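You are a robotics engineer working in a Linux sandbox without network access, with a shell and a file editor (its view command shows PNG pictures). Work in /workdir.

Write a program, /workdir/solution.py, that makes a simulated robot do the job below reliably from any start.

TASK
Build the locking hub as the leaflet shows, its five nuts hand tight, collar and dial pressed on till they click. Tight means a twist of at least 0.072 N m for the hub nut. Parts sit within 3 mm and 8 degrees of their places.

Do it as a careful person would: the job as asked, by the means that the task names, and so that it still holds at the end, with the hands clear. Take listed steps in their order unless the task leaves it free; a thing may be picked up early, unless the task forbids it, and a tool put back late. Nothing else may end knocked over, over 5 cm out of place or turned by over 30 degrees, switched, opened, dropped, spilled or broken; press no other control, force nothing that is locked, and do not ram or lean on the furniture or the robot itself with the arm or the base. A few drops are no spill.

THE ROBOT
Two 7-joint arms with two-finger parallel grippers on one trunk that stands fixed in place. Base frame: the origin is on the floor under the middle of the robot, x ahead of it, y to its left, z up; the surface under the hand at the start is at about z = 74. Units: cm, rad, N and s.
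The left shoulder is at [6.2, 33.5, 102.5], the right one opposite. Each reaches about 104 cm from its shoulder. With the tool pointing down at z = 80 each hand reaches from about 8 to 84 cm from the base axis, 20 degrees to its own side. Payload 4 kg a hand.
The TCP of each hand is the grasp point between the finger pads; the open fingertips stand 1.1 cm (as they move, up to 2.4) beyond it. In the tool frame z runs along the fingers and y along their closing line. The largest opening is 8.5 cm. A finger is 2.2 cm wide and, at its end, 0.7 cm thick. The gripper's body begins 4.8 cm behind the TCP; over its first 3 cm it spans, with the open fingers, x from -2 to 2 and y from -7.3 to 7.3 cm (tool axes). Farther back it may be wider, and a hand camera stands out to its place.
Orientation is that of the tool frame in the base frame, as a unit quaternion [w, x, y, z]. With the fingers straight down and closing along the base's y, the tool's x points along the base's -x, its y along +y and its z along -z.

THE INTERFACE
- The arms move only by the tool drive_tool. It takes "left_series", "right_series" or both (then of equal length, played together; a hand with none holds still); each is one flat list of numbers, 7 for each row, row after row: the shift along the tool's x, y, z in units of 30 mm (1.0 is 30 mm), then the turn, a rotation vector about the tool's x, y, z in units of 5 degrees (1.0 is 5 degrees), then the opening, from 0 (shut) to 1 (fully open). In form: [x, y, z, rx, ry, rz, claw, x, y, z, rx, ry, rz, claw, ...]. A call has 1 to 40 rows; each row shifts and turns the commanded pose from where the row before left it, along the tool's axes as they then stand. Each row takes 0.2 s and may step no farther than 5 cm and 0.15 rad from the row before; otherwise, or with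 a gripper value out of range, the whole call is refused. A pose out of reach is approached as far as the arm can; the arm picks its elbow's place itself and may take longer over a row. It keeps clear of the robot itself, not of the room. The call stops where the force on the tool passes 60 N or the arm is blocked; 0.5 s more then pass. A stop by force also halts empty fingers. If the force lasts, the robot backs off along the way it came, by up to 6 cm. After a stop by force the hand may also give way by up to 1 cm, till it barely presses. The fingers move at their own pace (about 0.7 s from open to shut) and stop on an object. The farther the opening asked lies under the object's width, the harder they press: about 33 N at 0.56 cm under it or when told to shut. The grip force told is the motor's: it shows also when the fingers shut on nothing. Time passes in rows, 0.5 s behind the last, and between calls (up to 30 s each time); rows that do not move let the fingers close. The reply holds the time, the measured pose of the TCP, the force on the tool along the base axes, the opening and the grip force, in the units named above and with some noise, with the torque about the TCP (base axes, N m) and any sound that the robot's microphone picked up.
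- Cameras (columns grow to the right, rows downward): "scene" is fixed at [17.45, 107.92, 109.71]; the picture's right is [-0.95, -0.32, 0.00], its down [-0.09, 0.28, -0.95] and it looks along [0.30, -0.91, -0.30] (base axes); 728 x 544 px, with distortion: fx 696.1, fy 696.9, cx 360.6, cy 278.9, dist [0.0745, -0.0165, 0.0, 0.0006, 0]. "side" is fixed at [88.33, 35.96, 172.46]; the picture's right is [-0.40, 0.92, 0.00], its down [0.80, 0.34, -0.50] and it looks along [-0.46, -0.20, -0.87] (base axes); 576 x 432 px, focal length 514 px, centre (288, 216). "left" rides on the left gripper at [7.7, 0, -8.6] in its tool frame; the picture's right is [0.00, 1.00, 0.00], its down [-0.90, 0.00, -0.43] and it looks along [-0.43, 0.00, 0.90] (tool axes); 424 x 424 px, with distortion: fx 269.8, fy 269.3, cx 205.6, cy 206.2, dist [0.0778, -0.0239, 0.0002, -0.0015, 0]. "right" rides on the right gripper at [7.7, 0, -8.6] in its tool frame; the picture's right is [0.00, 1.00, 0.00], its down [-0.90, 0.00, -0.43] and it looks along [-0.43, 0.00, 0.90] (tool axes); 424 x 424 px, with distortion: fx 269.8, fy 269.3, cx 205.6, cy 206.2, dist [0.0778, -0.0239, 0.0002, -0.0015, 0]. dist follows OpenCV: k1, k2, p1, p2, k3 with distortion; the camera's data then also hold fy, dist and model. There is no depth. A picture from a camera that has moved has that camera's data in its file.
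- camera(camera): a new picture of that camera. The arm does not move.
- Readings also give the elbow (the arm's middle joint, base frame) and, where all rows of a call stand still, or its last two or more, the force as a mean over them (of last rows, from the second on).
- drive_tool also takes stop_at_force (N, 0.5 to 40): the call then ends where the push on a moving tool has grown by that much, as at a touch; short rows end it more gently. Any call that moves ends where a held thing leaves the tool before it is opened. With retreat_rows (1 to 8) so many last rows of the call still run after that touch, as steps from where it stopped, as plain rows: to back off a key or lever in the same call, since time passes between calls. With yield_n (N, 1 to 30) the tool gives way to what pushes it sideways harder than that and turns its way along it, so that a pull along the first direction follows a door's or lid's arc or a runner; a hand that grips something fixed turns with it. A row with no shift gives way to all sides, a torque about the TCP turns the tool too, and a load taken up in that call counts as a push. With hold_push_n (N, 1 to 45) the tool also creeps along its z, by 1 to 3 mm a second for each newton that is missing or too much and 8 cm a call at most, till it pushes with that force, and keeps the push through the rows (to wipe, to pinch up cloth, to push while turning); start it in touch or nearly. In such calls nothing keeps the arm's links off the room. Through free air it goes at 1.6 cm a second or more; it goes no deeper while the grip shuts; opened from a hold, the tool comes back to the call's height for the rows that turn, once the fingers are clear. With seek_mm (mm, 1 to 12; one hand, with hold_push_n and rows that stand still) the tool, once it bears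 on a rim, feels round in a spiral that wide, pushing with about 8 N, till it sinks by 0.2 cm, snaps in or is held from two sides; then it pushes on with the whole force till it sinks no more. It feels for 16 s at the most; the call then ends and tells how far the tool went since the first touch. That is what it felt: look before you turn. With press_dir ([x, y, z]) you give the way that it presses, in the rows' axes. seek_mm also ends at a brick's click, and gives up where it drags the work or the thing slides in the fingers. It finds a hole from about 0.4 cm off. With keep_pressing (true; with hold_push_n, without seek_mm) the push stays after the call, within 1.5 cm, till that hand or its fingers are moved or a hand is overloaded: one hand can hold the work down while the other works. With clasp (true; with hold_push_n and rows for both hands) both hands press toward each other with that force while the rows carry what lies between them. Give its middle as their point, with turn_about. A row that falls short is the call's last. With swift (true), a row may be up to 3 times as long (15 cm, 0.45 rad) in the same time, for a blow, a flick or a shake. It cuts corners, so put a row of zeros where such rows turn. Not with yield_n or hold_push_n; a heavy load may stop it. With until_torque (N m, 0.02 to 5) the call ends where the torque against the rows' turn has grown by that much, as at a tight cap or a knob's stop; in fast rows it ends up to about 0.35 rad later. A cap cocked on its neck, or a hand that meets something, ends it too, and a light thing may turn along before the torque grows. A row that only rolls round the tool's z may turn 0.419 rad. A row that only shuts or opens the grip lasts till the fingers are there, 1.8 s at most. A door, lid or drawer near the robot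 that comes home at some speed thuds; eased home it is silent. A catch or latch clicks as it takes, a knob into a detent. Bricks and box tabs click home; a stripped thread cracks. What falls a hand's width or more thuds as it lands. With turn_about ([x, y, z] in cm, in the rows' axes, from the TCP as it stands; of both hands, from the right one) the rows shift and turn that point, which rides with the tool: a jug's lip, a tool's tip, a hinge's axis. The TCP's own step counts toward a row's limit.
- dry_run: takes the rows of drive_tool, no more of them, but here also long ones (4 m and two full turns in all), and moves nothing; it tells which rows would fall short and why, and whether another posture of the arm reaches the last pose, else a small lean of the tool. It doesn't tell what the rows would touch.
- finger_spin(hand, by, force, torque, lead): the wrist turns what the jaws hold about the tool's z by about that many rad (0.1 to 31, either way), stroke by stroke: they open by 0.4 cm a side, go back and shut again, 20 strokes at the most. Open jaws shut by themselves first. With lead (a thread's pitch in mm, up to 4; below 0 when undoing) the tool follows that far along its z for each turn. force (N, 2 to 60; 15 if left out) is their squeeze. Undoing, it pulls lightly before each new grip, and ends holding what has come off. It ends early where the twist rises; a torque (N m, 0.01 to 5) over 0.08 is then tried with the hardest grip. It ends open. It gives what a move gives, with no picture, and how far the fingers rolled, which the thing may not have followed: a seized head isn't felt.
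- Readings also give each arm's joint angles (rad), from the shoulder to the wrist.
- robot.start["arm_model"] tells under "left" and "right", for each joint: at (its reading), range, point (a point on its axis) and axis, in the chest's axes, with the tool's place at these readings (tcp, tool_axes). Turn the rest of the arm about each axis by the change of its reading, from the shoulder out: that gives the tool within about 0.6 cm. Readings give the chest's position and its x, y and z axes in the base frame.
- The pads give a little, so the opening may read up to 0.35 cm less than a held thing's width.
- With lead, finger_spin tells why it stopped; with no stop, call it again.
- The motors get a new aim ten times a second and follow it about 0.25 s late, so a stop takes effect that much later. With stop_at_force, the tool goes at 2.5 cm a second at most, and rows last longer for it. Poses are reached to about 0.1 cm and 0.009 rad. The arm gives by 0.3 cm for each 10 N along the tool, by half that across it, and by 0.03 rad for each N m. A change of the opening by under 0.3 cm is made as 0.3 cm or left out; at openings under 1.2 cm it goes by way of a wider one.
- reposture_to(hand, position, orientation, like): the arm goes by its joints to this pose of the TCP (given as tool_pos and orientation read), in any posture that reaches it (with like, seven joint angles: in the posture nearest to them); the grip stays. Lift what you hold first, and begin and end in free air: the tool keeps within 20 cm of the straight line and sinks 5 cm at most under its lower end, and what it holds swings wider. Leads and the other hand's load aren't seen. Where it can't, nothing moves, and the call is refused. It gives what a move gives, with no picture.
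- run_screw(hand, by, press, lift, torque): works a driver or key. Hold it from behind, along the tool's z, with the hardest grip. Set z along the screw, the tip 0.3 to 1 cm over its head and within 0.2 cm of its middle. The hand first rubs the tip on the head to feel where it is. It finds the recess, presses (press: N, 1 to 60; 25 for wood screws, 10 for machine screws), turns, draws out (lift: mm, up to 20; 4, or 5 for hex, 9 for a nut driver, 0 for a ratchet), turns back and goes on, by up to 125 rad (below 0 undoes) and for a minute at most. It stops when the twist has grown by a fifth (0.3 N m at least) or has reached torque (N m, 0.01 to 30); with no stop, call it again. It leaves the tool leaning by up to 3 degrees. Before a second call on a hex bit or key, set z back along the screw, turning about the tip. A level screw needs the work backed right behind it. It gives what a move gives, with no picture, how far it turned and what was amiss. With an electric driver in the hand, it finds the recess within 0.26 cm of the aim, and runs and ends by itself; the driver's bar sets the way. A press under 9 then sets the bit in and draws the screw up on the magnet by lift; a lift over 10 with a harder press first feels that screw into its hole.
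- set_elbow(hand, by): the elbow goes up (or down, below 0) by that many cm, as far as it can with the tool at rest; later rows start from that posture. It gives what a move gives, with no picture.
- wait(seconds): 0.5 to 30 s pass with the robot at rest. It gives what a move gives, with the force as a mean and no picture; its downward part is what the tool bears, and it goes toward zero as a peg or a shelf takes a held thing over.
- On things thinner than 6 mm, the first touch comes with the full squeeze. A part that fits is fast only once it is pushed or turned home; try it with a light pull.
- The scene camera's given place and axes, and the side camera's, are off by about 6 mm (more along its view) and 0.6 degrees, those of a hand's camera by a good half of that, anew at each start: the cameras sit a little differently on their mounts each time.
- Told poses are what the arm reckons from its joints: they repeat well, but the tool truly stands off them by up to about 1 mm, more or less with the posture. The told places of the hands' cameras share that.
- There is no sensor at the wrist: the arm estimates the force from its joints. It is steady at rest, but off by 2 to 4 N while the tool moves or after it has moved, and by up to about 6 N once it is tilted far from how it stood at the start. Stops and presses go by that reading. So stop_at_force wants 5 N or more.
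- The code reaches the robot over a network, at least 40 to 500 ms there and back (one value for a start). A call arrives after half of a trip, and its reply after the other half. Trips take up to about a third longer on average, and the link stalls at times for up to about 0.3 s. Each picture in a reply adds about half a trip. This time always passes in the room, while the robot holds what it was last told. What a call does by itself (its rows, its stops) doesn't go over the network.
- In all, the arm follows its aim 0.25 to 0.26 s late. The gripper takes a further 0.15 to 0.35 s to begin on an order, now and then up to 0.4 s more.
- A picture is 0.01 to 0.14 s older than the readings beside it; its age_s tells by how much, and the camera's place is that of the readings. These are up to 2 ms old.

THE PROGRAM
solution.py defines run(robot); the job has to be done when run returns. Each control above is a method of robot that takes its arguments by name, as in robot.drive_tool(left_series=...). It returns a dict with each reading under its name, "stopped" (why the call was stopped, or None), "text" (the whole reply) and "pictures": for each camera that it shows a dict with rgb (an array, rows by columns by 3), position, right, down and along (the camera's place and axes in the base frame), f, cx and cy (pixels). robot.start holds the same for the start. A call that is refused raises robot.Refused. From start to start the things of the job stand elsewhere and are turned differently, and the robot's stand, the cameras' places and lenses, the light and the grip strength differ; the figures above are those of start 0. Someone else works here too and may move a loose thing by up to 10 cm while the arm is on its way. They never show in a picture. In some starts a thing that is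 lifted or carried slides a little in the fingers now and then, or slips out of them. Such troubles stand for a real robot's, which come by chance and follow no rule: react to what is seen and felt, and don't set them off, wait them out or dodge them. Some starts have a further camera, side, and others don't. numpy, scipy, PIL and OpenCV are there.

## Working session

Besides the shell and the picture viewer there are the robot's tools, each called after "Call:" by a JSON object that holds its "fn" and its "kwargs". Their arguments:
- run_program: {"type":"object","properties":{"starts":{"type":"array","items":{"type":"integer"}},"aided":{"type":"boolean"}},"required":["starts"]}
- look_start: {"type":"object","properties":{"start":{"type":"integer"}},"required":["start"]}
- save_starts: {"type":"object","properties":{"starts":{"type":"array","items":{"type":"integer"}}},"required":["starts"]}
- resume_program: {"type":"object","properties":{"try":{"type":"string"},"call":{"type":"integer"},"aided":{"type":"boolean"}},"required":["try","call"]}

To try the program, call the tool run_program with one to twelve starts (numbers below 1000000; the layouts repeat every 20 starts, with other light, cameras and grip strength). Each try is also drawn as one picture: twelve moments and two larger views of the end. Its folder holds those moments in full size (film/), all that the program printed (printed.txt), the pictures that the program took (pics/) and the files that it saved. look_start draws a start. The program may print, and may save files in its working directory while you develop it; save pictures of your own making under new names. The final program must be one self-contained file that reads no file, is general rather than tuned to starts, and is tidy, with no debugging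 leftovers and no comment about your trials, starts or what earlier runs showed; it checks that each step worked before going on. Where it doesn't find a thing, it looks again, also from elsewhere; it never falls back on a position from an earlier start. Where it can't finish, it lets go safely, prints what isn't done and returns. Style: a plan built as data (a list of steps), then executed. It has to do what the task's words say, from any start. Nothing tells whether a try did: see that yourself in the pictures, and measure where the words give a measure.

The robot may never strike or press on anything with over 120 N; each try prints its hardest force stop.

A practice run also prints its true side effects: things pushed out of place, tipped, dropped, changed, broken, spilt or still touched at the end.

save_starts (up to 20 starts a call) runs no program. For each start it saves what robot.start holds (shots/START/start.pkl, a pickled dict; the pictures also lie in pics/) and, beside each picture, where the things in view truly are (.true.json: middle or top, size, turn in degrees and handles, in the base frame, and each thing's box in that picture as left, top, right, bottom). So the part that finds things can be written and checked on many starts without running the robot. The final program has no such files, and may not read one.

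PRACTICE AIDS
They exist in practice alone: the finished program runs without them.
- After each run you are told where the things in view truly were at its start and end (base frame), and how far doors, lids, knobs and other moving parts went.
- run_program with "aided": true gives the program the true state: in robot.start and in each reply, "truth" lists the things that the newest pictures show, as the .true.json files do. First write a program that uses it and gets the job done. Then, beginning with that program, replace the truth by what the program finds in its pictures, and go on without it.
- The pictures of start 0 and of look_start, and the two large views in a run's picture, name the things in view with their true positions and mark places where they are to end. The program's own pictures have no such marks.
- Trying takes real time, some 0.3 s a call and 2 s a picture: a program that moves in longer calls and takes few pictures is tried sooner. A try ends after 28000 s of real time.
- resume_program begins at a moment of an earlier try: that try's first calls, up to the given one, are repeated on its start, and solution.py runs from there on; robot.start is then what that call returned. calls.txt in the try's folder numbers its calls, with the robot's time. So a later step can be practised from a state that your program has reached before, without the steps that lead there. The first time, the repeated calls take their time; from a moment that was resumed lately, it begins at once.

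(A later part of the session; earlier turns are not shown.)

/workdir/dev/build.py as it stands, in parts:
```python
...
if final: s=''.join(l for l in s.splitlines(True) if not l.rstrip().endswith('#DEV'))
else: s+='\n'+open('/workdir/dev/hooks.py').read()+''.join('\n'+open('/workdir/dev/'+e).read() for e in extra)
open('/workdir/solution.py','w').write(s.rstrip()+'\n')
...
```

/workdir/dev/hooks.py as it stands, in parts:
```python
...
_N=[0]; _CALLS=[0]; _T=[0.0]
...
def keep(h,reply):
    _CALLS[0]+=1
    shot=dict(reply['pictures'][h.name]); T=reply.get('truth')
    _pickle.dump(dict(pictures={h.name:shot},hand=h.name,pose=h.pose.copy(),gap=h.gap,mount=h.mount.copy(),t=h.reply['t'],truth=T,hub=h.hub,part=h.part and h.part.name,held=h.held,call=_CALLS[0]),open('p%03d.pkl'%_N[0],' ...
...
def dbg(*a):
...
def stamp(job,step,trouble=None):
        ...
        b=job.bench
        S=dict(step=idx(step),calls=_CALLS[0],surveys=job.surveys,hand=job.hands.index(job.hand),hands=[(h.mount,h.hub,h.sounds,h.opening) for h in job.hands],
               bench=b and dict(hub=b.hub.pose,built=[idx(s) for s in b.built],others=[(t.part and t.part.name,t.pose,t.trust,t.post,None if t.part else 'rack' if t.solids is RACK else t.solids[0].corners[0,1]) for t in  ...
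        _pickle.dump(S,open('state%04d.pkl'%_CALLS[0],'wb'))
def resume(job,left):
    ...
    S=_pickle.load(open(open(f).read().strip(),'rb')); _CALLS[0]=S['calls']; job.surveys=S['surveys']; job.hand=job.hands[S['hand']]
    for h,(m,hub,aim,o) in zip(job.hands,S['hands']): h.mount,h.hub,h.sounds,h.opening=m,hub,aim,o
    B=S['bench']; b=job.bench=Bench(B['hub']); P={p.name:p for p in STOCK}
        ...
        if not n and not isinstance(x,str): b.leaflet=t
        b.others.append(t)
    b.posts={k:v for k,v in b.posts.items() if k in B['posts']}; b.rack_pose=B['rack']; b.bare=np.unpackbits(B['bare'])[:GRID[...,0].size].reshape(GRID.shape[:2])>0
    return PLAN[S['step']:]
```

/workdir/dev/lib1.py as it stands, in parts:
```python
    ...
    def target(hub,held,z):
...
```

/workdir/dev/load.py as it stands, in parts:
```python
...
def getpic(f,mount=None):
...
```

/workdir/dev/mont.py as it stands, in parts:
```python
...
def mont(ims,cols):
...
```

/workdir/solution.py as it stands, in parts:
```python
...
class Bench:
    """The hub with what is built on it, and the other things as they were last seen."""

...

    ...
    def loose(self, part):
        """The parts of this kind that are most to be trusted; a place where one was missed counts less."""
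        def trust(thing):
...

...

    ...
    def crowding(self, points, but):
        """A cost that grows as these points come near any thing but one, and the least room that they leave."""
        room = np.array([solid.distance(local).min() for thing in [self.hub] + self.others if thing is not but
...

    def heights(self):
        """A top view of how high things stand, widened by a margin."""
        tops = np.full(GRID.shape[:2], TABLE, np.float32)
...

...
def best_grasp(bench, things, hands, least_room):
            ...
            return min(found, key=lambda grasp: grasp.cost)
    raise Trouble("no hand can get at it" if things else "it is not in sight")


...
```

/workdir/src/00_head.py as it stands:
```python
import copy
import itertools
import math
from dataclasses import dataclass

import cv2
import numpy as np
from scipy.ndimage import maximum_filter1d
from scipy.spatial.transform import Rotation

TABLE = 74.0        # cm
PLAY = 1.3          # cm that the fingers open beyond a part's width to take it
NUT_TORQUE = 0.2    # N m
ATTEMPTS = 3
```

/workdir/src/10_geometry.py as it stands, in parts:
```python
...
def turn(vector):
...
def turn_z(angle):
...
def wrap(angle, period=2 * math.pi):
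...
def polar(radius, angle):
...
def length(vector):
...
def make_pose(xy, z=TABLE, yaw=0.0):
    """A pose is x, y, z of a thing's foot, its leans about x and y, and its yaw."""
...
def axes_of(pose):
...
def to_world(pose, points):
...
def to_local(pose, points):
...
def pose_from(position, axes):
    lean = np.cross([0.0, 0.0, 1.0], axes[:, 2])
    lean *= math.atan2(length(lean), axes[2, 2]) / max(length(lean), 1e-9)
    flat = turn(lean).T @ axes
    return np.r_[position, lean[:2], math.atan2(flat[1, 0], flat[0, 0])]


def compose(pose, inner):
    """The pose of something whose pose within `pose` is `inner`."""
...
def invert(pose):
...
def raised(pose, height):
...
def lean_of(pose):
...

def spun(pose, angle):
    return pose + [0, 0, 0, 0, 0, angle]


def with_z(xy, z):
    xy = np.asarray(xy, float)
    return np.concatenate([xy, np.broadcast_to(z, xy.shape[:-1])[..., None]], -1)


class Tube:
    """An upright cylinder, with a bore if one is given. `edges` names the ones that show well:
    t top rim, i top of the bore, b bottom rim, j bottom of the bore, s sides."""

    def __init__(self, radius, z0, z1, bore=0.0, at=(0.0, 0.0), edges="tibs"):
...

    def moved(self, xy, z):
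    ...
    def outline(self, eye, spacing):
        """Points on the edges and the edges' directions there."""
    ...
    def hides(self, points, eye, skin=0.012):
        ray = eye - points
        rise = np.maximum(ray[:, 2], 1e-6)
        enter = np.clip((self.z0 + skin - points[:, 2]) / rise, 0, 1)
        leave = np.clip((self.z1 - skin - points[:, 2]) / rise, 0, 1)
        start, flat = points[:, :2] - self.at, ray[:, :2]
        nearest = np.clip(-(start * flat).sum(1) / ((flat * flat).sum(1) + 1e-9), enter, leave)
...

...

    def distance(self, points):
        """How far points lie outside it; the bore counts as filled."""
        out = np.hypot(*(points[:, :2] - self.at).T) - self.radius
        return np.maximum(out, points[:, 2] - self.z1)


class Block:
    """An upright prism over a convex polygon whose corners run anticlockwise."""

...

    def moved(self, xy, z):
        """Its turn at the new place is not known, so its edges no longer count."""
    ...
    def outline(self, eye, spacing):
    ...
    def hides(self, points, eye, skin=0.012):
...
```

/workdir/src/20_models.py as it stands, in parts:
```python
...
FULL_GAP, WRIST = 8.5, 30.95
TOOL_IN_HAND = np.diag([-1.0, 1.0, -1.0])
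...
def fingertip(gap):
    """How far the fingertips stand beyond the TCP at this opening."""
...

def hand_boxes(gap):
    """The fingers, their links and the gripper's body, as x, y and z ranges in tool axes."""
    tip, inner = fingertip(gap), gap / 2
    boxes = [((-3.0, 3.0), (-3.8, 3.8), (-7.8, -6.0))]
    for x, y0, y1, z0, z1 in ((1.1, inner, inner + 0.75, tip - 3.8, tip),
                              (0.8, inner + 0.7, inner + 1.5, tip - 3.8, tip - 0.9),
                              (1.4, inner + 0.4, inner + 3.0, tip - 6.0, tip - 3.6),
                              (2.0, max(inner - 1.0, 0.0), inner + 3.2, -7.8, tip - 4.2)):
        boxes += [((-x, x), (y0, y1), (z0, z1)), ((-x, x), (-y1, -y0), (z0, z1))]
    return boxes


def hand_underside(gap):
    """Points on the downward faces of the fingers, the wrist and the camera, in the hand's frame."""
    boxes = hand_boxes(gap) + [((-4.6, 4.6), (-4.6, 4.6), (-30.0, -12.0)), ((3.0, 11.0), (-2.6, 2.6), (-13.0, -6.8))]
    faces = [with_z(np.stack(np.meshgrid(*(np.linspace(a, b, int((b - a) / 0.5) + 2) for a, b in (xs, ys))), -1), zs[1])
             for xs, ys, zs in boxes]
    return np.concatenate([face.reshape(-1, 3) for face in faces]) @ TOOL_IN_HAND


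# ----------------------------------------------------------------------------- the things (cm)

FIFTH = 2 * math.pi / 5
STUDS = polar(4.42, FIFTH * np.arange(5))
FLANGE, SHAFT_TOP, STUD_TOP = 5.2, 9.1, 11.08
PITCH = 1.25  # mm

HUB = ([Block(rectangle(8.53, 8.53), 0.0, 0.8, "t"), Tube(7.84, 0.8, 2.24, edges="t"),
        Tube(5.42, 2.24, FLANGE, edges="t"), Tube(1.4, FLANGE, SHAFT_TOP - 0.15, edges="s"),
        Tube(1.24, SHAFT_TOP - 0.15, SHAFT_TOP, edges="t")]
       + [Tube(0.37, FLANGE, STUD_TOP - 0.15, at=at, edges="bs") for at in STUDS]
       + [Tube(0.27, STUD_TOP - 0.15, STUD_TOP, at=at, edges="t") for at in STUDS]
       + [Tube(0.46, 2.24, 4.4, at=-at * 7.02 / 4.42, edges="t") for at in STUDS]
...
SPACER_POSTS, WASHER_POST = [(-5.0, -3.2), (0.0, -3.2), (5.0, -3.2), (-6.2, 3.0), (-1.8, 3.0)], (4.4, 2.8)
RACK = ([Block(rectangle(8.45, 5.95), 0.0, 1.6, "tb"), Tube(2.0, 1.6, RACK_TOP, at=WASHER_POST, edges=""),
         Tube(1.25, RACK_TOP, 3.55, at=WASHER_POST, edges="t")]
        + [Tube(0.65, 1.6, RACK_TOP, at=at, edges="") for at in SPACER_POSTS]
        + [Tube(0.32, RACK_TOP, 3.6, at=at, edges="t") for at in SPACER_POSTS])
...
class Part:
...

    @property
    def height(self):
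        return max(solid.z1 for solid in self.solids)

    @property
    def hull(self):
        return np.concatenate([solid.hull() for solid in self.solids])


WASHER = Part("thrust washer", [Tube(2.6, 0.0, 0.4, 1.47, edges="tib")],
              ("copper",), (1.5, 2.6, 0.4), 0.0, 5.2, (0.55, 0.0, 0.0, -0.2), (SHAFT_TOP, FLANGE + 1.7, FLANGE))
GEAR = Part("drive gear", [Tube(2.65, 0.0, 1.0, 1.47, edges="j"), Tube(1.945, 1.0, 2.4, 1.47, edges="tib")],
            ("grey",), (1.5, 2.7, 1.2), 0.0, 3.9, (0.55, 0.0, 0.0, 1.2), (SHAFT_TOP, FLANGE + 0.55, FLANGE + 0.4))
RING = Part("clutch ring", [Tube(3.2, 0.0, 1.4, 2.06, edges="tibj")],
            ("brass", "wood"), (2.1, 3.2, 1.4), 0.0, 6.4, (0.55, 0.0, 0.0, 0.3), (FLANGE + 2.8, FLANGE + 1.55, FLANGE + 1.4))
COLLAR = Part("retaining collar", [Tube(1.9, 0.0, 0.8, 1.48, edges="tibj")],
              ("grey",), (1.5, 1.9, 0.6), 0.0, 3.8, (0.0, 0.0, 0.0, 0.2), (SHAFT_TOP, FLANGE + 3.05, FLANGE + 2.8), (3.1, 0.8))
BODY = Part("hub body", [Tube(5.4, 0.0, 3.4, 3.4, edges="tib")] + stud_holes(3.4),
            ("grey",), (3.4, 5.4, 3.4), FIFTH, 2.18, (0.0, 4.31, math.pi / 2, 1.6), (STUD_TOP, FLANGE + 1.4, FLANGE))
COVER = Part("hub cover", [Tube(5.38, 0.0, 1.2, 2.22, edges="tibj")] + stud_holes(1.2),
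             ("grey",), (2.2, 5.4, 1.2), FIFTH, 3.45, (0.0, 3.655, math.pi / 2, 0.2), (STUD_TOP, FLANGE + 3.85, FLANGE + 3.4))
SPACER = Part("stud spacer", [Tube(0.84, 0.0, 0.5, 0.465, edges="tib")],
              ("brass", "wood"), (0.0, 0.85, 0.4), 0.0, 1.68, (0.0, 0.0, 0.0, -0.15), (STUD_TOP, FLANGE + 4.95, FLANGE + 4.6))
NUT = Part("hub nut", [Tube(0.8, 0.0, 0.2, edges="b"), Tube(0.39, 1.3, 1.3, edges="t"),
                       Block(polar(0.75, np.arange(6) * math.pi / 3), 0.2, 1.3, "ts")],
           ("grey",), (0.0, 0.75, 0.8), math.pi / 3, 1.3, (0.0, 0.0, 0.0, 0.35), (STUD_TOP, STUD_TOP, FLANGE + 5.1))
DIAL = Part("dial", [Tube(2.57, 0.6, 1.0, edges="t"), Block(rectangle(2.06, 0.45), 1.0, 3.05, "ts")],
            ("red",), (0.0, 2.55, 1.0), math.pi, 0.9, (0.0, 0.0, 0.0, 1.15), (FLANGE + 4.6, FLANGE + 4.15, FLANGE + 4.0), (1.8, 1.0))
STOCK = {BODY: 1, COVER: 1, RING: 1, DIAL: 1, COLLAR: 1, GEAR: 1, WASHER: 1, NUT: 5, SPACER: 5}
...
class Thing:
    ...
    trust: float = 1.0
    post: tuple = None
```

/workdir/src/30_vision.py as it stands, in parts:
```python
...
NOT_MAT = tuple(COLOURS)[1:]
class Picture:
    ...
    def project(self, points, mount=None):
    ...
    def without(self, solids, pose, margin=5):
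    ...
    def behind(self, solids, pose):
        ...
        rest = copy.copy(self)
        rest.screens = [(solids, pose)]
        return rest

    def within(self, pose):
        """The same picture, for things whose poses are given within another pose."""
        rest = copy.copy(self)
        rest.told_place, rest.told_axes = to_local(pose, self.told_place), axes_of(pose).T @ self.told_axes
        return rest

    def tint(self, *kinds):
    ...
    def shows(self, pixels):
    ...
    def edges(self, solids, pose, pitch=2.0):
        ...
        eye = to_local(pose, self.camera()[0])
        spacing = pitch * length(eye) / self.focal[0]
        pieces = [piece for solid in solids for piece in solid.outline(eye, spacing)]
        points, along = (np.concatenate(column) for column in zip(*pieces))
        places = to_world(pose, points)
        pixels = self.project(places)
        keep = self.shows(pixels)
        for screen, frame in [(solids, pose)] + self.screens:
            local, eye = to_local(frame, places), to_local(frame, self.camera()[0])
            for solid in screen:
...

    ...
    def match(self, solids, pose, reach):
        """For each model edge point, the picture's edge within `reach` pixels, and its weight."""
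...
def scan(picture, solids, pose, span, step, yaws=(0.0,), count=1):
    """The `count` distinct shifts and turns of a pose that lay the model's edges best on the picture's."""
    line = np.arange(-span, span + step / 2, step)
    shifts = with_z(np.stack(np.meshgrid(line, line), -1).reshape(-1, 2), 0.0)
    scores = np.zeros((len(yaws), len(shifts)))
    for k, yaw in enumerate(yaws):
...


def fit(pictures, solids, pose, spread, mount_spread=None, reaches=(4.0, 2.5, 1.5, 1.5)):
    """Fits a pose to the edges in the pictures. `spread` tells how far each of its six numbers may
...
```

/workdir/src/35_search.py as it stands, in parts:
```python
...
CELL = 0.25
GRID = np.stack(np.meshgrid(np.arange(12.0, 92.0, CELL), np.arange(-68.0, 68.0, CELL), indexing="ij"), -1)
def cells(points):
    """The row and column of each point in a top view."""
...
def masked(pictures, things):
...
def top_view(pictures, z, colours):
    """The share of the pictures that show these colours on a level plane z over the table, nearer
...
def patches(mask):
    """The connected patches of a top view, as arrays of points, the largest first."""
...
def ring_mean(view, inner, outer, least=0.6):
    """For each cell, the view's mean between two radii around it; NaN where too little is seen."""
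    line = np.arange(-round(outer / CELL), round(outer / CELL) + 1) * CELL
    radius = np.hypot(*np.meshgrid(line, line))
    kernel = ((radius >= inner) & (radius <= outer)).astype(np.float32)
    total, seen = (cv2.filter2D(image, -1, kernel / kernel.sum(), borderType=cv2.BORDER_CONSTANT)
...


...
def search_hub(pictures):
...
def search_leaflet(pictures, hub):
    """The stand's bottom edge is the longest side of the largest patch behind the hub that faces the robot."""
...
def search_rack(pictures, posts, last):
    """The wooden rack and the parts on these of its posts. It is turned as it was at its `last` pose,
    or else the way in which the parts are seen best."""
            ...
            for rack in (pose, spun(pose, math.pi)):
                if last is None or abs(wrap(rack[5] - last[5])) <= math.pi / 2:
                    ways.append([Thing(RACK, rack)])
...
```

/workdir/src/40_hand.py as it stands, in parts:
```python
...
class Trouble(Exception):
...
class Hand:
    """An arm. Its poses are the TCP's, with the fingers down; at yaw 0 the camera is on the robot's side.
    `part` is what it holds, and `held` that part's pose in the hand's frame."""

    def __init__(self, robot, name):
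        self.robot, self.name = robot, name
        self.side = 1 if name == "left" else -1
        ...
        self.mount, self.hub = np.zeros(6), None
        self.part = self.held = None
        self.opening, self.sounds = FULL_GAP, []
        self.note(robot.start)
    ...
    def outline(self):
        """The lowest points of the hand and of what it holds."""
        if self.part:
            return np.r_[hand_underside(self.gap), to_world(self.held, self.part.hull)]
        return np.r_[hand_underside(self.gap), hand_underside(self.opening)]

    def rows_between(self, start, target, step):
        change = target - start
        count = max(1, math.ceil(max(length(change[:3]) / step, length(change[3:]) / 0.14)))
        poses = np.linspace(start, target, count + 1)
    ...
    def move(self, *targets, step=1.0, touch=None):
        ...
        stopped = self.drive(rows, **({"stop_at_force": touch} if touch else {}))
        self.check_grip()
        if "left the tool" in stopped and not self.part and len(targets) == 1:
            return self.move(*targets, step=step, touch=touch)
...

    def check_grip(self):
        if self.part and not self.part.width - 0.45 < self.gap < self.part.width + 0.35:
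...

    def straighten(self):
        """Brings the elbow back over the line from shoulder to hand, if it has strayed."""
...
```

```bash
cd /workdir && cp -r src src_bak1 && python - <<'E'
import re
def sub(f,a,b,n=1):
    s=open(f).read(); assert s.count(a)>=1,(f,a); open(f,'w').write(s.replace(a,b) if n==0 else s.replace(a,b,n))
g='src/10_geometry.py'
sub(g,'''    lean = np.cross([0.0, 0.0, 1.0], axes[:, 2])
    lean *= math.atan2(length(lean), axes[2, 2]) / max(length(lean), 1e-9)
    flat = turn(lean).T @ axes
    return np.r_[position, lean[:2], math.atan2(flat[1, 0], flat[0, 0])]
''','''    x, y, z = axes[:, 2]
    lean = polar(math.atan2(math.hypot(x, y), z), math.atan2(x, -y))
    flat = turn([*lean, 0.0]).T @ axes
    return np.r_[position, lean, math.atan2(flat[1, 0], flat[0, 0])]
''')
sub(g,'''def spun(pose, angle):
    return pose + [0, 0, 0, 0, 0, angle]
''','''def spun(pose, angle):
    return pose + [0, 0, 0, 0, 0, angle]


def leaning(pose, angle):
    """Turned about its own y axis."""
    return compose(pose, np.array([0.0, 0.0, 0.0, 0.0, angle, 0.0]))


def square(half_side, step):
    line = np.arange(-round(half_side / step), round(half_side / step) + 1) * step
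    return np.stack(np.meshgrid(line, line, indexing="ij"), -1)
''')
sub(g,'''class Tube:
''','''class Solid:
    def distance(self, points):
        """About how far points lie outside it."""
        return np.maximum(self.margin(points[:, :2]), np.maximum(points[:, 2] - self.z1, self.z0 - points[:, 2]))

    def showing(self, edges):
        twin = copy.copy(self)
        twin.edges = edges
        return twin


class Tube(Solid):
''')
sub(g,'''        rise = np.maximum(ray[:, 2], 1e-6)
        enter = np.clip((self.z0 + skin - points[:, 2]) / rise, 0, 1)
        leave = np.clip((self.z1 - skin - points[:, 2]) / rise, 0, 1)
''','''        rise = np.where(np.abs(ray[:, 2]) < 1e-6, 1e-6, ray[:, 2])
        low, high = (np.clip((z - points[:, 2]) / rise, 0, 1) for z in (self.z0 + skin, self.z1 - skin))
        enter, leave = np.where(rise > 0, (low, high), (high, low))
''')
sub(g,'''    def distance(self, points):
        """How far points lie outside it; the bore counts as filled."""
        out = np.hypot(*(points[:, :2] - self.at).T) - self.radius
        return np.maximum(out, points[:, 2] - self.z1)
''','''    def margin(self, xy):
        radius = np.hypot(xy[..., 0] - self.at[0], xy[..., 1] - self.at[1])
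        return np.maximum(radius - self.radius, self.bore - radius) if self.bore else radius - self.radius
''')
sub(g,'class Block:','class Block(Solid):')
sub(g,'''    def distance(self, points):
        out = (points[:, :2] @ self.normals.T - self.offsets).max(1)
        return np.maximum(out, points[:, 2] - self.z1)
''','''    def margin(self, xy):
        return (xy @ self.normals.T - self.offsets).max(-1)


def edges_seen(solids, eye, spacing):
    """Points on the edges that the solids do not hide from the eye, and the edges' directions there."""
    pieces = [piece for solid in solids for piece in solid.outline(eye, spacing)]
    points, along = (np.concatenate(column) for column in zip(*pieces))
    seen = ~np.any([solid.hides(points, eye) for solid in solids], 0)
    return points[seen], along[seen]
''')
m='src/20_models.py'
s=open(m).read()
a=s.index('def hand_boxes'); b=s.index('# ----------------------------------------------------------------------------- the things')
s=s[:a]+'''def hand_boxes(gap):
    """The fingers, their links and the gripper's body, as x, y and z ranges in tool axes."""
    tip, inner = fingertip(gap), gap / 2
    boxes = [((-3.0, 3.0), (-3.8, 3.8), (-7.8, -6.0))]
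    for x, y0, y1, z0, z1 in ((1.1, inner, inner + 0.75, tip - 3.8, tip),
                              (0.8, inner + 0.7, inner + 1.5, tip - 3.8, tip - 0.9),
                              (1.4, inner + 0.4, inner + 3.0, tip - 6.0, tip - 3.6),
                              (2.0, max(inner - 1.0, 0.0), inner + 3.2, -7.8, tip - 4.2)):
        boxes += [((-x, x), (y0, y1), (z0, z1)), ((-x, x), (-y1, -y0), (z0, z1))]
    return boxes


@functools.cache
def hand_surface(gap):
    """Points on the lower and side faces of the hand, the wrist and the camera, in the hand's frame."""
    knuckles = [((-1.6, 1.6), (-y, y), (-9.0, fingertip(gap) - back))
                for y, back in ((5.0 + gap / 4, 5.4), (6.0 + gap / 6, 6.4), (6.7 + gap / 12, 7.4))]
    behind = [((-4.6, 4.6), (-4.6, 4.6), (-30.0, -12.0)), ((3.0, 11.0), (-2.6, 2.6), (-13.0, -6.8))]
    points = []
    for box in hand_boxes(gap) + knuckles + behind:
        xs, ys, zs = (np.linspace(a, b, min(int((b - a) / step), 16) + 2) for (a, b), step in zip(box, (0.5, 0.5, 1.5)))
        points += [*itertools.product(xs, ys, zs[-1:]), *itertools.product(xs[[0, -1]], ys, zs[:-1])]
    return np.array(points) @ TOOL_IN_HAND


'''+s[b:]
s=s.replace('''    @property
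    def height(self):
        return max(solid.z1 for solid in self.solids)

    @property
    def hull(self):
        return np.concatenate([solid.hull() for solid in self.solids])
''','''    @functools.cached_property
    def hull(self):
        return np.concatenate([solid.hull() for solid in self.solids])

    @property
    def height(self):
        return self.hull[:, 2].max()

    @property
    def radius(self):
        return self.hull[:, 0].max()

    @property
    def reversible(self):
        return self not in (GEAR, COVER, NUT, DIAL)

    def middle(self, pose):
        return to_world(pose, [0.0, 0.0, self.height / 2])

    def tilt(self, pose):
        return min(lean_of(pose), math.pi - lean_of(pose)) if self.reversible else lean_of(pose)
''')
s=s.replace('''[Tube(0.8, 0.0, 0.2, edges="b"), Tube(0.39''','''[Tube(0.8, 0.0, 0.2, 0.39, edges="bj"), Tube(0.39''')
s=s.replace('''[Tube(2.57, 0.6, 1.0, edges="t"), Block''','''[Tube(2.15, 0.0, 0.6, edges=""), Tube(2.57, 0.6, 1.0, edges="t"),
                     Block''')
open(m,'w').write(s)
sub('src/00_head.py','import itertools','import functools\nimport itertools')
v='src/30_vision.py'
sub(v,'''        spacing = pitch * length(eye) / self.focal[0]
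        pieces = [piece for solid in solids for piece in solid.outline(eye, spacing)]
        points, along = (np.concatenate(column) for column in zip(*pieces))
        places = to_world(pose, points)
        pixels = self.project(places)
        keep = self.shows(pixels)
        for screen, frame in [(solids, pose)] + self.screens:
''','''        points, along = edges_seen(solids, eye, pitch * length(eye) / self.focal[0])
        places = to_world(pose, points)
        pixels = self.project(places)
        keep = self.shows(pixels)
        for screen, frame in self.screens:
''')
sub(v,'''        rest.screens = [(solids, pose)]''','''        rest.screens = self.screens + [(solids, pose)]''')
sub(v,'''to_local(pose, self.told_place), axes_of(pose).T @ self.told_axes
''','''to_local(pose, self.told_place), axes_of(pose).T @ self.told_axes
        rest.screens = [(solids, compose(invert(pose), frame)) for solids, frame in self.screens]
''')
sub(v,'''    line = np.arange(-span, span + step / 2, step)
    shifts = with_z(np.stack(np.meshgrid(line, line), -1).reshape(-1, 2), 0.0)
''','''    shifts = with_z(square(span, step).reshape(-1, 2), 0.0)
''')
sub('src/35_search.py','''    line = np.arange(-round(outer / CELL), round(outer / CELL) + 1) * CELL
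    radius = np.hypot(*np.meshgrid(line, line))
''','''    radius = np.linalg.norm(square(outer, CELL), axis=-1)
''')
E
cd dev && python - <<'E'
from load import *
ims=[]
import re
for run,pat in (('016_start69','seen drive gear'),('016_start69','seen dial'),('016_start69','held \['),('016_start69','seen hub nut'),('016_start69','seen hub cover')):
    L=[l for l in open(f'/workdir/runs/{run}/motion.txt') if re.search(r'\] '+pat,l)]
    l=L[-1] if 'held' in pat else L[0]; k=int(re.match(r'# \[(\d+)',l).group(1)); f=f'/workdir/runs/{run}/p{k:03d}.pkl'; p=getpic(f)
    c=np.array(l.split('[')[2].split(']')[0].split(),float)
    if 'held' in pat: c=compose(p.hand,c)
    u=p.project(c[:3]+[0,0,1]); s=2 if pat[-3:] in('ver','d \[') or 'held' in pat else 3
    im=cv2.resize(p.rgb[:,:,::-1].astype(np.uint8),None,fx=s,fy=s,interpolation=cv2.INTER_CUBIC)
    ims.append(cv2.getRectSubPix(im,(360,360),(float(u[0]*s),float(u[1]*s))))
cv2.imwrite('a.png',mont(ims,5)); print(len(hand_surface(2.6)))
E
```

```text
2902<stdin>:4: SyntaxWarning: invalid escape sequence '\['
<stdin>:9: SyntaxWarning: invalid escape sequence '\['
```

View /workdir/dev/a.png

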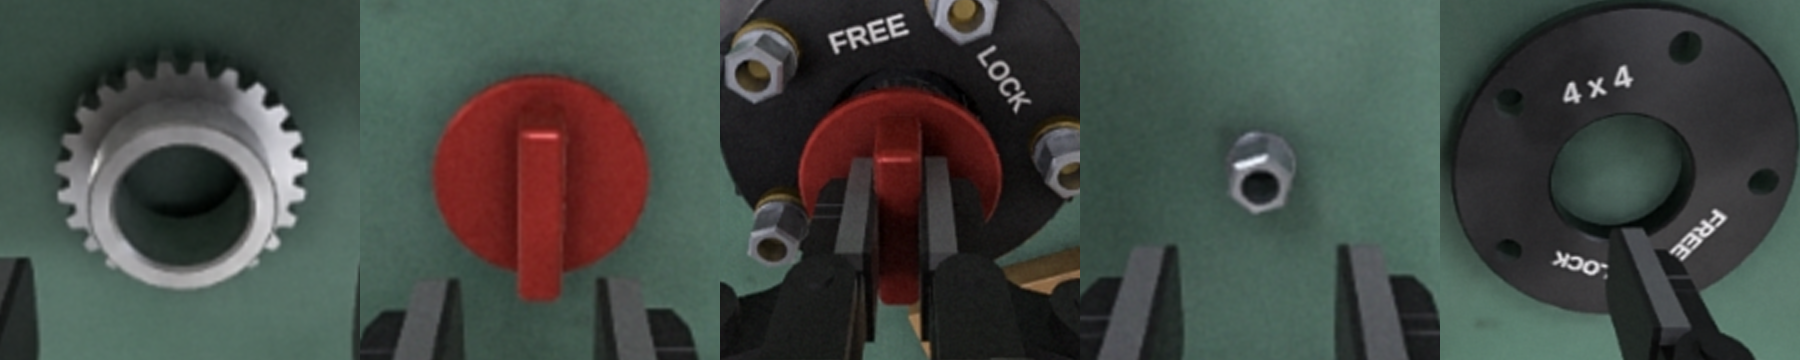

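```bash
cd /workdir && python - <<'E'
def sub(f,a,b,n=1):
    s=open(f).read(); assert s.count(a)>=1,(f,a); open(f,'w').write(s.replace(a,b) if n==0 else s.replace(a,b,n))
m='src/20_models.py'
sub(m,'''    @property
    def height(self):
        return self.hull[:, 2].max()
''','''    @functools.cached_property
    def filling(self):
        """Points all through it."""
        plane = square(self.radius, self.radius / 12).reshape(-1, 2)
        grid = np.concatenate([with_z(plane, z) for z in np.linspace(0, self.height, 9)])
        return grid[np.min([solid.distance(grid) for solid in self.solids], 0) <= 1e-6]

    @property
    def height(self):
        return self.hull[:, 2].max()
''')
sub(m,"return to_world(pose, [0.0, 0.0, self.height / 2])","return to_world(pose, [0.0, 0.0, self.filling[:, 2].mean()])")
sub('src/00_head.py','ATTEMPTS = 3','ATTEMPTS = 5')
h='src/40_hand.py'
sub(h,'''    `part` is what it holds, and `held` that part's pose in the hand's frame."""

    def __init__(self, robot, name):
        self.robot, self.name = robot, name''','''    `part` is what it holds, `held` that part's pose in the hand's frame and `width` the gap at which it was taken."""

    def __init__(self, robot, name, sounds):
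        self.robot, self.name, self.sounds = robot, name, sounds''')
sub(h,'''        self.part = self.held = None
        self.opening, self.sounds = FULL_GAP, []''','''        self.part = self.held = self.width = None
        self.opening = FULL_GAP''')
sub(h,'''        """The lowest points of the hand and of what it holds."""
        if self.part:
            return np.r_[hand_underside(self.gap), to_world(self.held, self.part.hull)]
        return np.r_[hand_underside(self.gap), hand_underside(self.opening)]
''','''        """Points on the hand and on what it holds."""
        other = to_world(self.held, self.part.hull) if self.part else hand_surface(round(self.opening, 1))
        return np.r_[hand_surface(round(self.gap, 1)), other]
''')
sub(h,"length(change[3:]) / 0.14)","(length(change[3:5]) + abs(change[5])) / 0.14)")
sub(h,'''        self.check_grip()
        if "left the tool" in stopped and not self.part and len(targets) == 1:''','''        if self.part and abs(self.gap - self.width) > 0.4:
            raise Trouble(f"the {self.part.name} has left the fingers")
        if "left the tool" in stopped and not self.part and len(targets) == 1:''')
s=open(h).read(); a=s.index('    def check_grip'); b=s.index('    def straighten'); s=s[:a]+s[b:]; open(h,'w').write(s)
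E
cat > src/36_lost.py <<'E'
# ----------------------------------------------------------------------------- finding a part however it lies

def ground(things, xy):
    """How high upright things stand at these places."""
    tops = np.full(xy.shape[:-1], TABLE)
    for thing in things:
        local = (xy - thing.pose[:2]) @ turn_z(thing.pose[5])[:2, :2]
        for solid in thing.solids:
            tops = np.maximum(tops, (solid.margin(local) < -0.05) * (thing.pose[2] + solid.z1))
    return tops


def orientations(part, step):
    spins = np.arange(0, part.period - 0.1, 0.35) if part in (NUT, DIAL) else [0.0]
    most = math.pi / 2 if part.reversible else math.pi
    for tilt in np.linspace(0, most, round(most / step) + 1):
        for azimuth in np.linspace(0, 2 * math.pi, max(1, round(2 * math.pi * math.sin(tilt) / step)), False):
            for spin in spins:
                pose = np.r_[0.0, 0.0, 0.0, polar(tilt, azimuth), azimuth + spin]
                yield pose - np.r_[part.middle(pose), 0.0, 0.0, 0.0]


def rests(part, tops, spots, cell):
    """For each orientation about its middle: the spots (cells of `tops`) over which the part would rest
    with support on all sides, and its middle's height there."""
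    body, sides = np.r_[part.filling, part.hull], polar(1.0, np.arange(8) * math.pi / 4)
    for pose in orientations(part, 1.15 * cell / part.radius):
        points = to_world(pose, body)
        points = points[np.argsort(points[:, 2])]
        offsets = np.round(points[:, :2] / cell).astype(int) @ (tops.shape[1], 1)
        offsets, lowest = np.unique(offsets, return_index=True)
        points = points[lowest].astype(np.float32)
        lifts = tops.take(offsets[:, None] + spots) - points[:, 2:]
        height = lifts.max(0)
        support = np.min([lifts[side].max(0) for side in sides @ points[:, :2].T > -0.4 * cell], 0)
        stable = height - support < 0.6 * cell
        if stable.any():
            yield pose, stable, height[stable]


def search_lost(part, pictures, things, place, span, guesses):
    """The pose in which a part rests on or beside the things, within `span` of a place, and how well
    the pictures bear it out."""
    return make_pose(place), 0.0


E
cat > src/45_bench.py <<'E'
# ----------------------------------------------------------------------------- what is on the table

class Bench:
    """The hub with what is built on it, and the other things as they were last seen."""

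    def __init__(self, hub_pose):
        self.hub = Thing(list(HUB), hub_pose)
        self.built, self.others, self.doubts, self.strays = [], [], [], []
        self.posts = {WASHER_POST: WASHER, **{post: SPACER for post in SPACER_POSTS}}
        self.leaflet = self.rack = self.bare = None

    def update(self, pictures):
        """Finds everything that is not built in yet, large things first, and the strays: patches of the
        mat that none of them explains."""
        self.bare = top_view(pictures, 0.0, ("mat",)) > 0.6
        mat = np.zeros(GRID.shape[:2], np.uint8)
        for patch in patches(self.bare)[:1]:
            cv2.fillConvexPoly(mat, cv2.convexHull(cells(patch)[:, ::-1].astype(np.int32)), 1)
        pictures = masked(pictures, [self.hub])
        self.leaflet = search_leaflet(pictures, self.hub.pose) or self.leaflet
        self.others = [self.leaflet] if self.leaflet else []
        pictures = masked(pictures, self.others)
        found = search_rack(pictures, self.posts, self.rack) or [self.rack] * bool(self.rack)
        self.rack = found[0] if found else None
        for part in STOCK:
            self.others += found
            pictures = masked(pictures, found)
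            found = search_part(part, pictures, self.lacks(part), mat) if self.lacks(part) else []
        self.others += found
        covered = (top_view(masked(pictures, found), 0.5, NOT_MAT) > 0.6) * cv2.erode(mat, np.ones((5, 5), np.uint8))
        self.strays = patches(cv2.morphologyEx(covered, cv2.MORPH_OPEN, np.ones((3, 3), np.uint8)))

    def lacks(self, part):
        """How many parts of this kind are neither built in nor known to lie about."""
        return STOCK[part] - sum(each.part is part for each in self.built + self.others)

    def loose(self, part):
        """The parts of this kind that are most to be trusted; a place where one was missed counts less."""
        def trust(thing):
            return thing.trust - 0.4 * sum(length(thing.pose[:2] - place) < 1.0 for place in self.doubts)

        things = [thing for thing in self.others if thing.part is part]
        return [thing for thing in things if trust(thing) > max(map(trust, things)) - 0.25]

    def on_mate(self, step):
        """The step's part, if it lies in its place already or, being a nut, on its way there."""
        entry, _, seat = step.part.heights
        for thing in self.others:
            off = compose(invert(compose(self.hub.pose, raised(step.site, seat))), thing.pose)
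            if (thing.part is step.part and length(off[:2]) < 0.35 and lean_of(off) < 0.14
                    and off[2] < (entry - seat + 0.3 if step.part is NUT else 0.45)
                    and (step.part is not DIAL or abs(wrap(off[5], math.pi)) < 0.1)):
                return thing
        return None

    def take(self, thing):
        self.others.remove(thing)
        self.posts.pop(thing.post, None)

    def build(self, step):
        self.built.append(step)
        self.hub.solids += [solid.moved(step.site[:2], step.part.heights[2]) for solid in step.part.solids]

    def crowding(self, points, but=None):
        """A cost that grows as these points come near any thing but one, and the least room that they leave."""
        room = np.array([each for thing in [self.hub] + self.others if thing is not but for each in thing.room(points)])
        return np.square(np.maximum(1.5 - room, 0)).sum(), room.min(initial=9.0)

    def heights(self, hub_as_block=False):
        """A top view of how high things stand, widened by a margin."""
        tops = np.full(GRID.shape[:2], TABLE, np.float32)
        hulls = [to_world(thing.pose, solid.hull()) for thing in [self.hub] + self.others for solid in thing.solids]
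        if hub_as_block:
            hulls.append(to_world(self.hub.pose, with_z(HUB[0].corners, STUD_TOP)))
        for hull in sorted(hulls, key=lambda hull: hull[:, 2].max()):
            cv2.fillConvexPoly(tops, cv2.convexHull(cells(hull)[:, ::-1].astype(np.int32)), float(hull[:, 2].max()))
        return cv2.dilate(tops, cv2.getStructuringElement(cv2.MORPH_ELLIPSE, (13, 13)))

    def landing(self, hand):
        """The pose in which the hand sets its load on a bare place nearby, as nearly upright as it can."""
        part, outline = hand.part, hand.outline()

        def fault(lean):
            pose = leaning(np.zeros(6), lean)
            held = compose(pose, hand.held)
            return part.tilt(held) + 0.4 * (to_world(held, part.hull)[:, 2].min() - to_world(pose, outline)[:, 2].min())

        lean = min(np.arange(-10, 26) * 0.05, key=fault)
        room = cv2.distanceTransform((self.bare & (self.heights() <= TABLE)).astype(np.uint8), cv2.DIST_L2, 5) * CELL
        stretch = np.linalg.norm(GRID - hand.shoulder[:2], axis=-1) - WRIST * math.sin(lean) / 2
        cost = (np.linalg.norm(GRID - hand.pose[:2], axis=-1) + 20 * np.maximum(part.radius + 4.5 - room, 0)
                + 20 * np.maximum(np.abs(stretch - 46) - 12, 0) + 20 * np.maximum(-hand.side * GRID[..., 1] - 10, 0))
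        for spot in GRID[::6, ::6].reshape(-1, 2)[np.argsort(cost[::6, ::6].ravel())[:300]]:
            for roll in (0.0, 0.7, -0.7):
                pose = leaning(make_pose((0.0, 0.0), 0.0, hand.easy_yaw(spot, roll)), lean)
                pose[:2] = spot - part.middle(compose(pose, hand.held))[:2]
                pose[2] = TABLE - to_world(pose, outline)[:, 2].min()
                if hand.reaches(pose) and self.crowding(to_world(pose, outline))[1] > 1.4:
                    return pose
        raise Trouble(f"there is no room to set the {part.name} down")


@dataclass(eq=False)
class Grasp:
    """A way to take a thing. `held` is its pose in the hand if it can be built in from this grasp;
    one without it only serves to bring the thing to a place with more room and to stand it up."""
    hand: Hand
    thing: Thing
    pose: np.ndarray
    width: float
    opening: float
    cost: float
    held: np.ndarray = None

    def approach(self, room):
        """The pose from which the fingers go in, with this much room under them."""
        top = to_local(self.pose, to_world(self.thing.pose, self.thing.part.hull))[:, 2].max()
        return compose(self.pose, make_pose((0.0, 0.0), top + fingertip(self.width) + room))


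def proper_grasps(thing, hand):
    part = thing.part
    x, y, yaw, tips = part.grip
    period = part.period or 0.2
    for flip in (1, -1) if y else (1,):
        held = make_pose((x, y * flip), -fingertip(part.width) - max(tips, TABLE + 0.08 - thing.pose[2]), yaw * flip)
        middle = round((hand.easy_yaw(thing.pose) + held[5] - thing.pose[5]) / period)
        for k in range(middle - round(2.5 / period), middle + round(2.5 / period) + 1) if not lean_of(thing.pose) else ():
            pose = compose(spun(thing.pose, k * period), invert(held))
            yield Grasp(hand, thing, pose, part.width, part.width + PLAY, 0.0, held)


def makeshift_grasps(thing, hand):
    """The fingers close along the part's level diameter, on all of it or on its wall, so that leaning
    the hand stands the part up."""
    part, (x, y, z), easy = thing.part, axes_of(thing.pose)[:, 2], hand.easy_yaw(thing.pose)
    middle, hull, wall = part.middle(thing.pose), to_world(thing.pose, part.hull), part.grip[1]
    yaws = np.arange(-2.2, 2.3, 0.2) if abs(z) > 0.97 else wrap(math.atan2(y, x) - easy + np.array([0, math.pi]))
    leans = (0.0, -0.25, 0.25) if z > 0.97 else (-0.45, -0.25, 0.0, 0.3, 0.6, 0.9, 1.2)
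    for yaw, lean in itertools.product(easy + yaws, leans):
        frame = leaning(make_pose(middle, middle[2], yaw), lean)
        held = compose(invert(frame), thing.pose)
        left = min(part.tilt(compose(leaning(np.zeros(6), later), held)) for later in np.arange(-0.45, 1.3, 0.15))
        width = part.width if wall else round(np.ptp(to_local(frame, hull)[:, 1]), 1)
        for side, shift, depth in itertools.product({wall, -wall}, (0, -0.6, 0.6), (0.65, 0.45, 0.3, 0.12, -0.1)):
            pose = compose(frame, make_pose((shift, side), fingertip(width) - depth))
            yield Grasp(hand, thing, pose, width, width + 0.9, 3 * left + abs(lean) + 1.5 * abs(shift) + 3 * math.exp(-3 * depth))


def best_grasp(bench, things, hands, least_room):
    """The roomiest proper grasp or, failing that, the best makeshift."""
    for kind in (proper_grasps, makeshift_grasps):
        best, least = None, math.inf
        for grasp in sorted((grasp for thing in things for hand in hands for grasp in kind(thing, hand)), key=lambda g: g.cost):
            hand, pose = grasp.hand, grasp.pose
            cost = (grasp.cost + 0.15 * abs(pose[5] - hand.easy_yaw(pose, 1.6))
                    + 0.1 * max(-hand.side * pose[1], 0) + 0.004 * length(pose[:2] - hand.pose[:2]))
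            shut, open_ = (to_world(pose, hand_surface(round(gap, 1))) for gap in (grasp.width, grasp.opening))
            if cost < least and hand.reaches(pose) and shut[:, 2].min() > TABLE + 0.04:
                crowding, room = bench.crowding(open_, grasp.thing)
                if grasp.held is None:
                    room = min(room + 0.05, bench.crowding(shut, grasp.thing)[1] + 0.15, *grasp.thing.room(open_))
                if room > least_room and cost + crowding < least:
                    best, least = grasp, cost + crowding
        if best:
            return best
    raise Trouble("no hand can get at it" if things else "it is not in sight")


E
python - <<'E'
def sub(f,a,b,n=1):
    s=open(f).read(); assert s.count(a)>=1,(f,a); open(f,'w').write(s.replace(a,b) if n==0 else s.replace(a,b,n))
sub('/workdir/src/20_models.py','''    post: tuple = None
''','''    post: tuple = None

    def room(self, points):
        """How far each of its solids lies from the nearest of these points; far ones are left out."""
        local = to_local(self.pose, points)
        local = local[local[:, 2] < max(solid.z1 for solid in self.solids) + 1.5]
        return [solid.distance(local).min() for solid in self.solids] if len(local) else []
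''')
sub('/workdir/src/35_search.py',"It is turned as it was at its `last` pose,","It is turned much as it was when `last` seen,")
sub('/workdir/src/35_search.py',"wrap(rack[5] - last[5])","wrap(rack[5] - last.pose[5])")
E
cat > src/50_job.py <<'E'
# ----------------------------------------------------------------------------- skills

class Job:
    def __init__(self, robot):
        self.bench, self.surveys, self.sounds = None, 0, []
        self.hands = [Hand(robot, name, self.sounds) for name in ("right", "left")]
        self.hand = self.hands[0]

    # ---- getting about

    def travel(self, hand, goal, hover=False):
        """Swings round the shoulder to a pose, as high as it takes to clear all that is known to be there;
        a load is carried no higher than that. With `hover` the hand does not come down at the end."""
        ends = np.array([hand.pose, goal])
        away = ends[:, :2] - hand.shoulder[:2]
        change = goal - hand.pose
        count = math.ceil(max(length(change[:3]) / 3.0, (length(change[3:5]) + abs(change[5])) / 0.12, 1)) + 1
        way = np.linspace(*ends, count)
        way[:, :2] = hand.shoulder[:2] + polar(np.linspace(*np.hypot(*away.T), count),
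                                               np.linspace(*np.arctan2(away[:, 1], away[:, 0]), count))
        if hand.part:
            way[:-1, 2] = ends[:, 2].min()
        if self.bench:
            tops = np.maximum(self.bench.heights(bool(hand.part)), TABLE + BODY.height) + 1.2
            outline = hand.outline()
            least = [pose[2] + (tops[tuple(cells(points).T)] - points[:, 2]).max()
                     for pose in way for points in [to_world(pose, outline)]]
            way[:, 2] = np.maximum(way[:, 2], maximum_filter1d(least, 3))
        if way[0, 2] > hand.pose[2] + 0.2:
            hand.move(way[0], step=1.5)
        hand.move(*way[1:], step=2.5 if hand.part else 4.0)
        if not hover and way[-1, 2] > goal[2] + 0.01 and hand.move(goal, touch=8):
            raise Trouble(f"the {hand.name} hand met something on its way down")

    def park(self, hand, far=False):
        place = np.array([34.0, 68.0 * hand.side] if far else [46.0, 54.0 * hand.side])
        if hand.side * (hand.pose[1] - place[1]) < -1.0 or hand.pose[2] < 106.8:
            self.travel(hand, make_pose(place, 108.0, hand.easy_yaw(place, 1.6)))
            hand.straighten()

    def make_room(self, hand, place):
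        """Parks the other hand, farther off if this one is to reach across."""
        self.hand, other = hand, self.hands[hand is self.hands[0]]
        self.park(other, far=other.side * place[1] > 15.0)

    # ---- looking

    def survey(self):
        """Pictures of the whole table; each survey takes them from somewhat different places."""
        shift = polar(4.0 * bool(self.surveys), 2.4 * self.surveys)
        self.surveys += 1
        pictures = []
        for hand in self.hands:
            self.park(hand)
        for hand in self.hands:
            self.make_room(hand, (0.0, 0.0))
            hand.opening = FULL_GAP
            for x, y, roll in ((50, 38 * hand.side, 0.0), (66, 34 * hand.side, 0.0), (45 - 11 * hand.side, 0, 2.3)):
                place = shift + (x, y)
                self.travel(hand, make_pose(place, 106.0, hand.easy_yaw(place, roll)))
                pictures.append(hand.look())
        return pictures

    def calibrate(self, hand, hub):
        """Looks at the hub from all round: that tells both where it is and how the camera sits."""
        self.make_room(hand, hub)
        pictures, poses = [], []
        for roll, height, back in ((2.4, 26, 0), (2.4, 15.5, 0), (1.4, 16, 4), (0.4, 15.5, 0), (-0.7, 15.5, 0), (-0.7, 24, 0)):
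            yaw = hand.easy_yaw(hub, roll)
            self.travel(hand, make_pose(hub[:2] - polar(back, yaw), TABLE + height, yaw))
            hand.mount[:] = 0.0
            pictures.append(hand.look())
            poses.append(fit(pictures[-1:], HUB, scan(pictures[-1], HUB, hub, 1.3, 0.12)[0], [1, 1, 1, 0, 0, 0.1])[0])
        terms = np.vstack([np.c_[np.eye(3)[:, :2], -picture.told_axes] for picture in pictures])
        solved = np.linalg.lstsq(terms, (np.array(poses)[:, :3] - [0, 0, TABLE]).ravel(), rcond=None)[0]
        hand.mount[:3] = solved[2:]
        start = make_pose(solved[:2], TABLE, np.median(np.array(poses)[:, 5]))
        hand.hub, share = fit(pictures, HUB, start, [1, 1, 0, 0, 0, 0.1], [0.4] * 3 + [0.007] * 3)
        dbg("hub", hand.name, hand.hub, hand.mount, share)  #DEV
        if share < 0.5:
            raise Trouble(f"the {hand.name} camera's views of the hub do not agree")

    def inspect(self, hand, thing, span):
        """Measures an upright thing from close by. Returns how it lies against where it was thought to be."""
        before = thing.pose
        if not lean_of(before):
            pose, share = locate(thing.part, [hand.look().behind(self.bench.hub.solids, hand.hub)], before, span)
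            dbg("seen", thing.part.name, pose, pose[:2] - before[:2], share)  #DEV
            if share < 0.42:
                self.bench.doubts.append(before[:2])
                raise Trouble(f"the {thing.part.name} is not where it was seen")
            thing.pose = make_pose(pose[:2], before[2], pose[5])
            return compose(thing.pose, invert(before))
        return np.zeros(6)

    def see_held(self, hand):
        """Measures how the part lies in the fingers, also if it has slid in them."""
        part, picture = hand.part, hand.look()
        spread = [0.2, 0.1, 0.05, 0.005, 0.04, 0.1 * bool(part.period)]
        held, share = fit([picture.within(hand.pose)], part.solids, hand.held, spread)
        if share < 0.45:
            slides = itertools.product((0.0, -0.3, 0.3, -0.6, 0.6), (0.0, -0.3, -0.6), (0.0, -0.15, 0.15))
            held, share = max((fit([picture.within(hand.pose)], part.solids, hand.held + [x, 0, z, 0, lean, 0], spread)
                               for x, z, lean in slides), key=lambda each: each[1] - 0.1 * length(each[0] - hand.held))
        dbg("held", held, share, hand.gap)  #DEV
        if share < 0.35:
            raise Trouble(f"the {part.name} is not seen between the fingers")
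        hand.held = held
        if abs(held[0] - part.grip[0]) > (0.25 if part is NUT else 0.5) or lean_of(held) > 0.15:
            raise Trouble(f"the {part.name} has slid in the fingers")
        return picture.without(part.solids, compose(hand.pose, held))

    def see_seated(self, hand, step, slack):
        """Looks down on the hub, from a second side if need be, to see the part within `slack` of its seat."""
        part, hub = step.part, self.bench.hub
        hand.opening = FULL_GAP
        place = compose(hand.hub, step.site)[:2]
        for roll in (1.3, 0.0):
            self.travel(hand, make_pose(place, TABLE + 16.5, hand.easy_yaw(place, roll)))
            picture = hand.look()
            base, _ = fit([picture], hub.solids, hand.hub, [0.1, 0.1, 0.03, 0, 0, 0.005], reaches=(2.5, 1.5, 1.5))
            seat = compose(base, raised(step.site, part.heights[2]))
            pose, share = locate(part, [picture.behind(hub.solids, base)], seat, 0.0, (0.03, 0.03, 0.3, 0.02, 0.02))
            dbg("seated", part.name, pose - seat, share)  #DEV
            if share > (0.28 if part is GEAR else 0.45) and pose[2] < seat[2] + slack:
                return
        raise Trouble(f"the {part.name} is not seen on its seat")

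    def look_round(self, place, span):
        """Close pictures of a place from four sides; also tells which hand took them."""
        hand = min(self.hands, key=lambda hand: abs(length(place[:2] - hand.shoulder[:2]) - 44))
        self.make_room(hand, place)
        hand.opening, pictures = FULL_GAP, []
        for roll in np.array([2.1, 0.7, -0.7, -2.1]) + 0.2 * math.sin(self.surveys):
            yaw = hand.easy_yaw(place, roll)
            pose = make_pose(place[:2] - polar(0.3 * span, yaw), place[2] + 7.0 + 0.8 * span, yaw)
            if hand.reaches(pose):
                self.travel(hand, pose, hover=True)
                pictures.append(hand.look())
        return hand, pictures

    def examine(self, step, place, span):
        """Looks for the step's part within `span` of a place, however it lies, and notes it if it is there."""
        part, bench = step.part, self.bench
        hand, pictures = self.look_round(place, span)
        things = [Thing(bench.hub.solids, hand.hub), *bench.others]
        pose, share = search_lost(part, pictures, things, place, span, [compose(hand.hub, raised(step.site, part.heights[2]))])
        note_search(step, hand, pictures, things, place, span, pose, share)  #DEV
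        if share > 0.3 and span > 8:
            self.examine(step, part.middle(pose), 2.0)
        elif share > 0.4:
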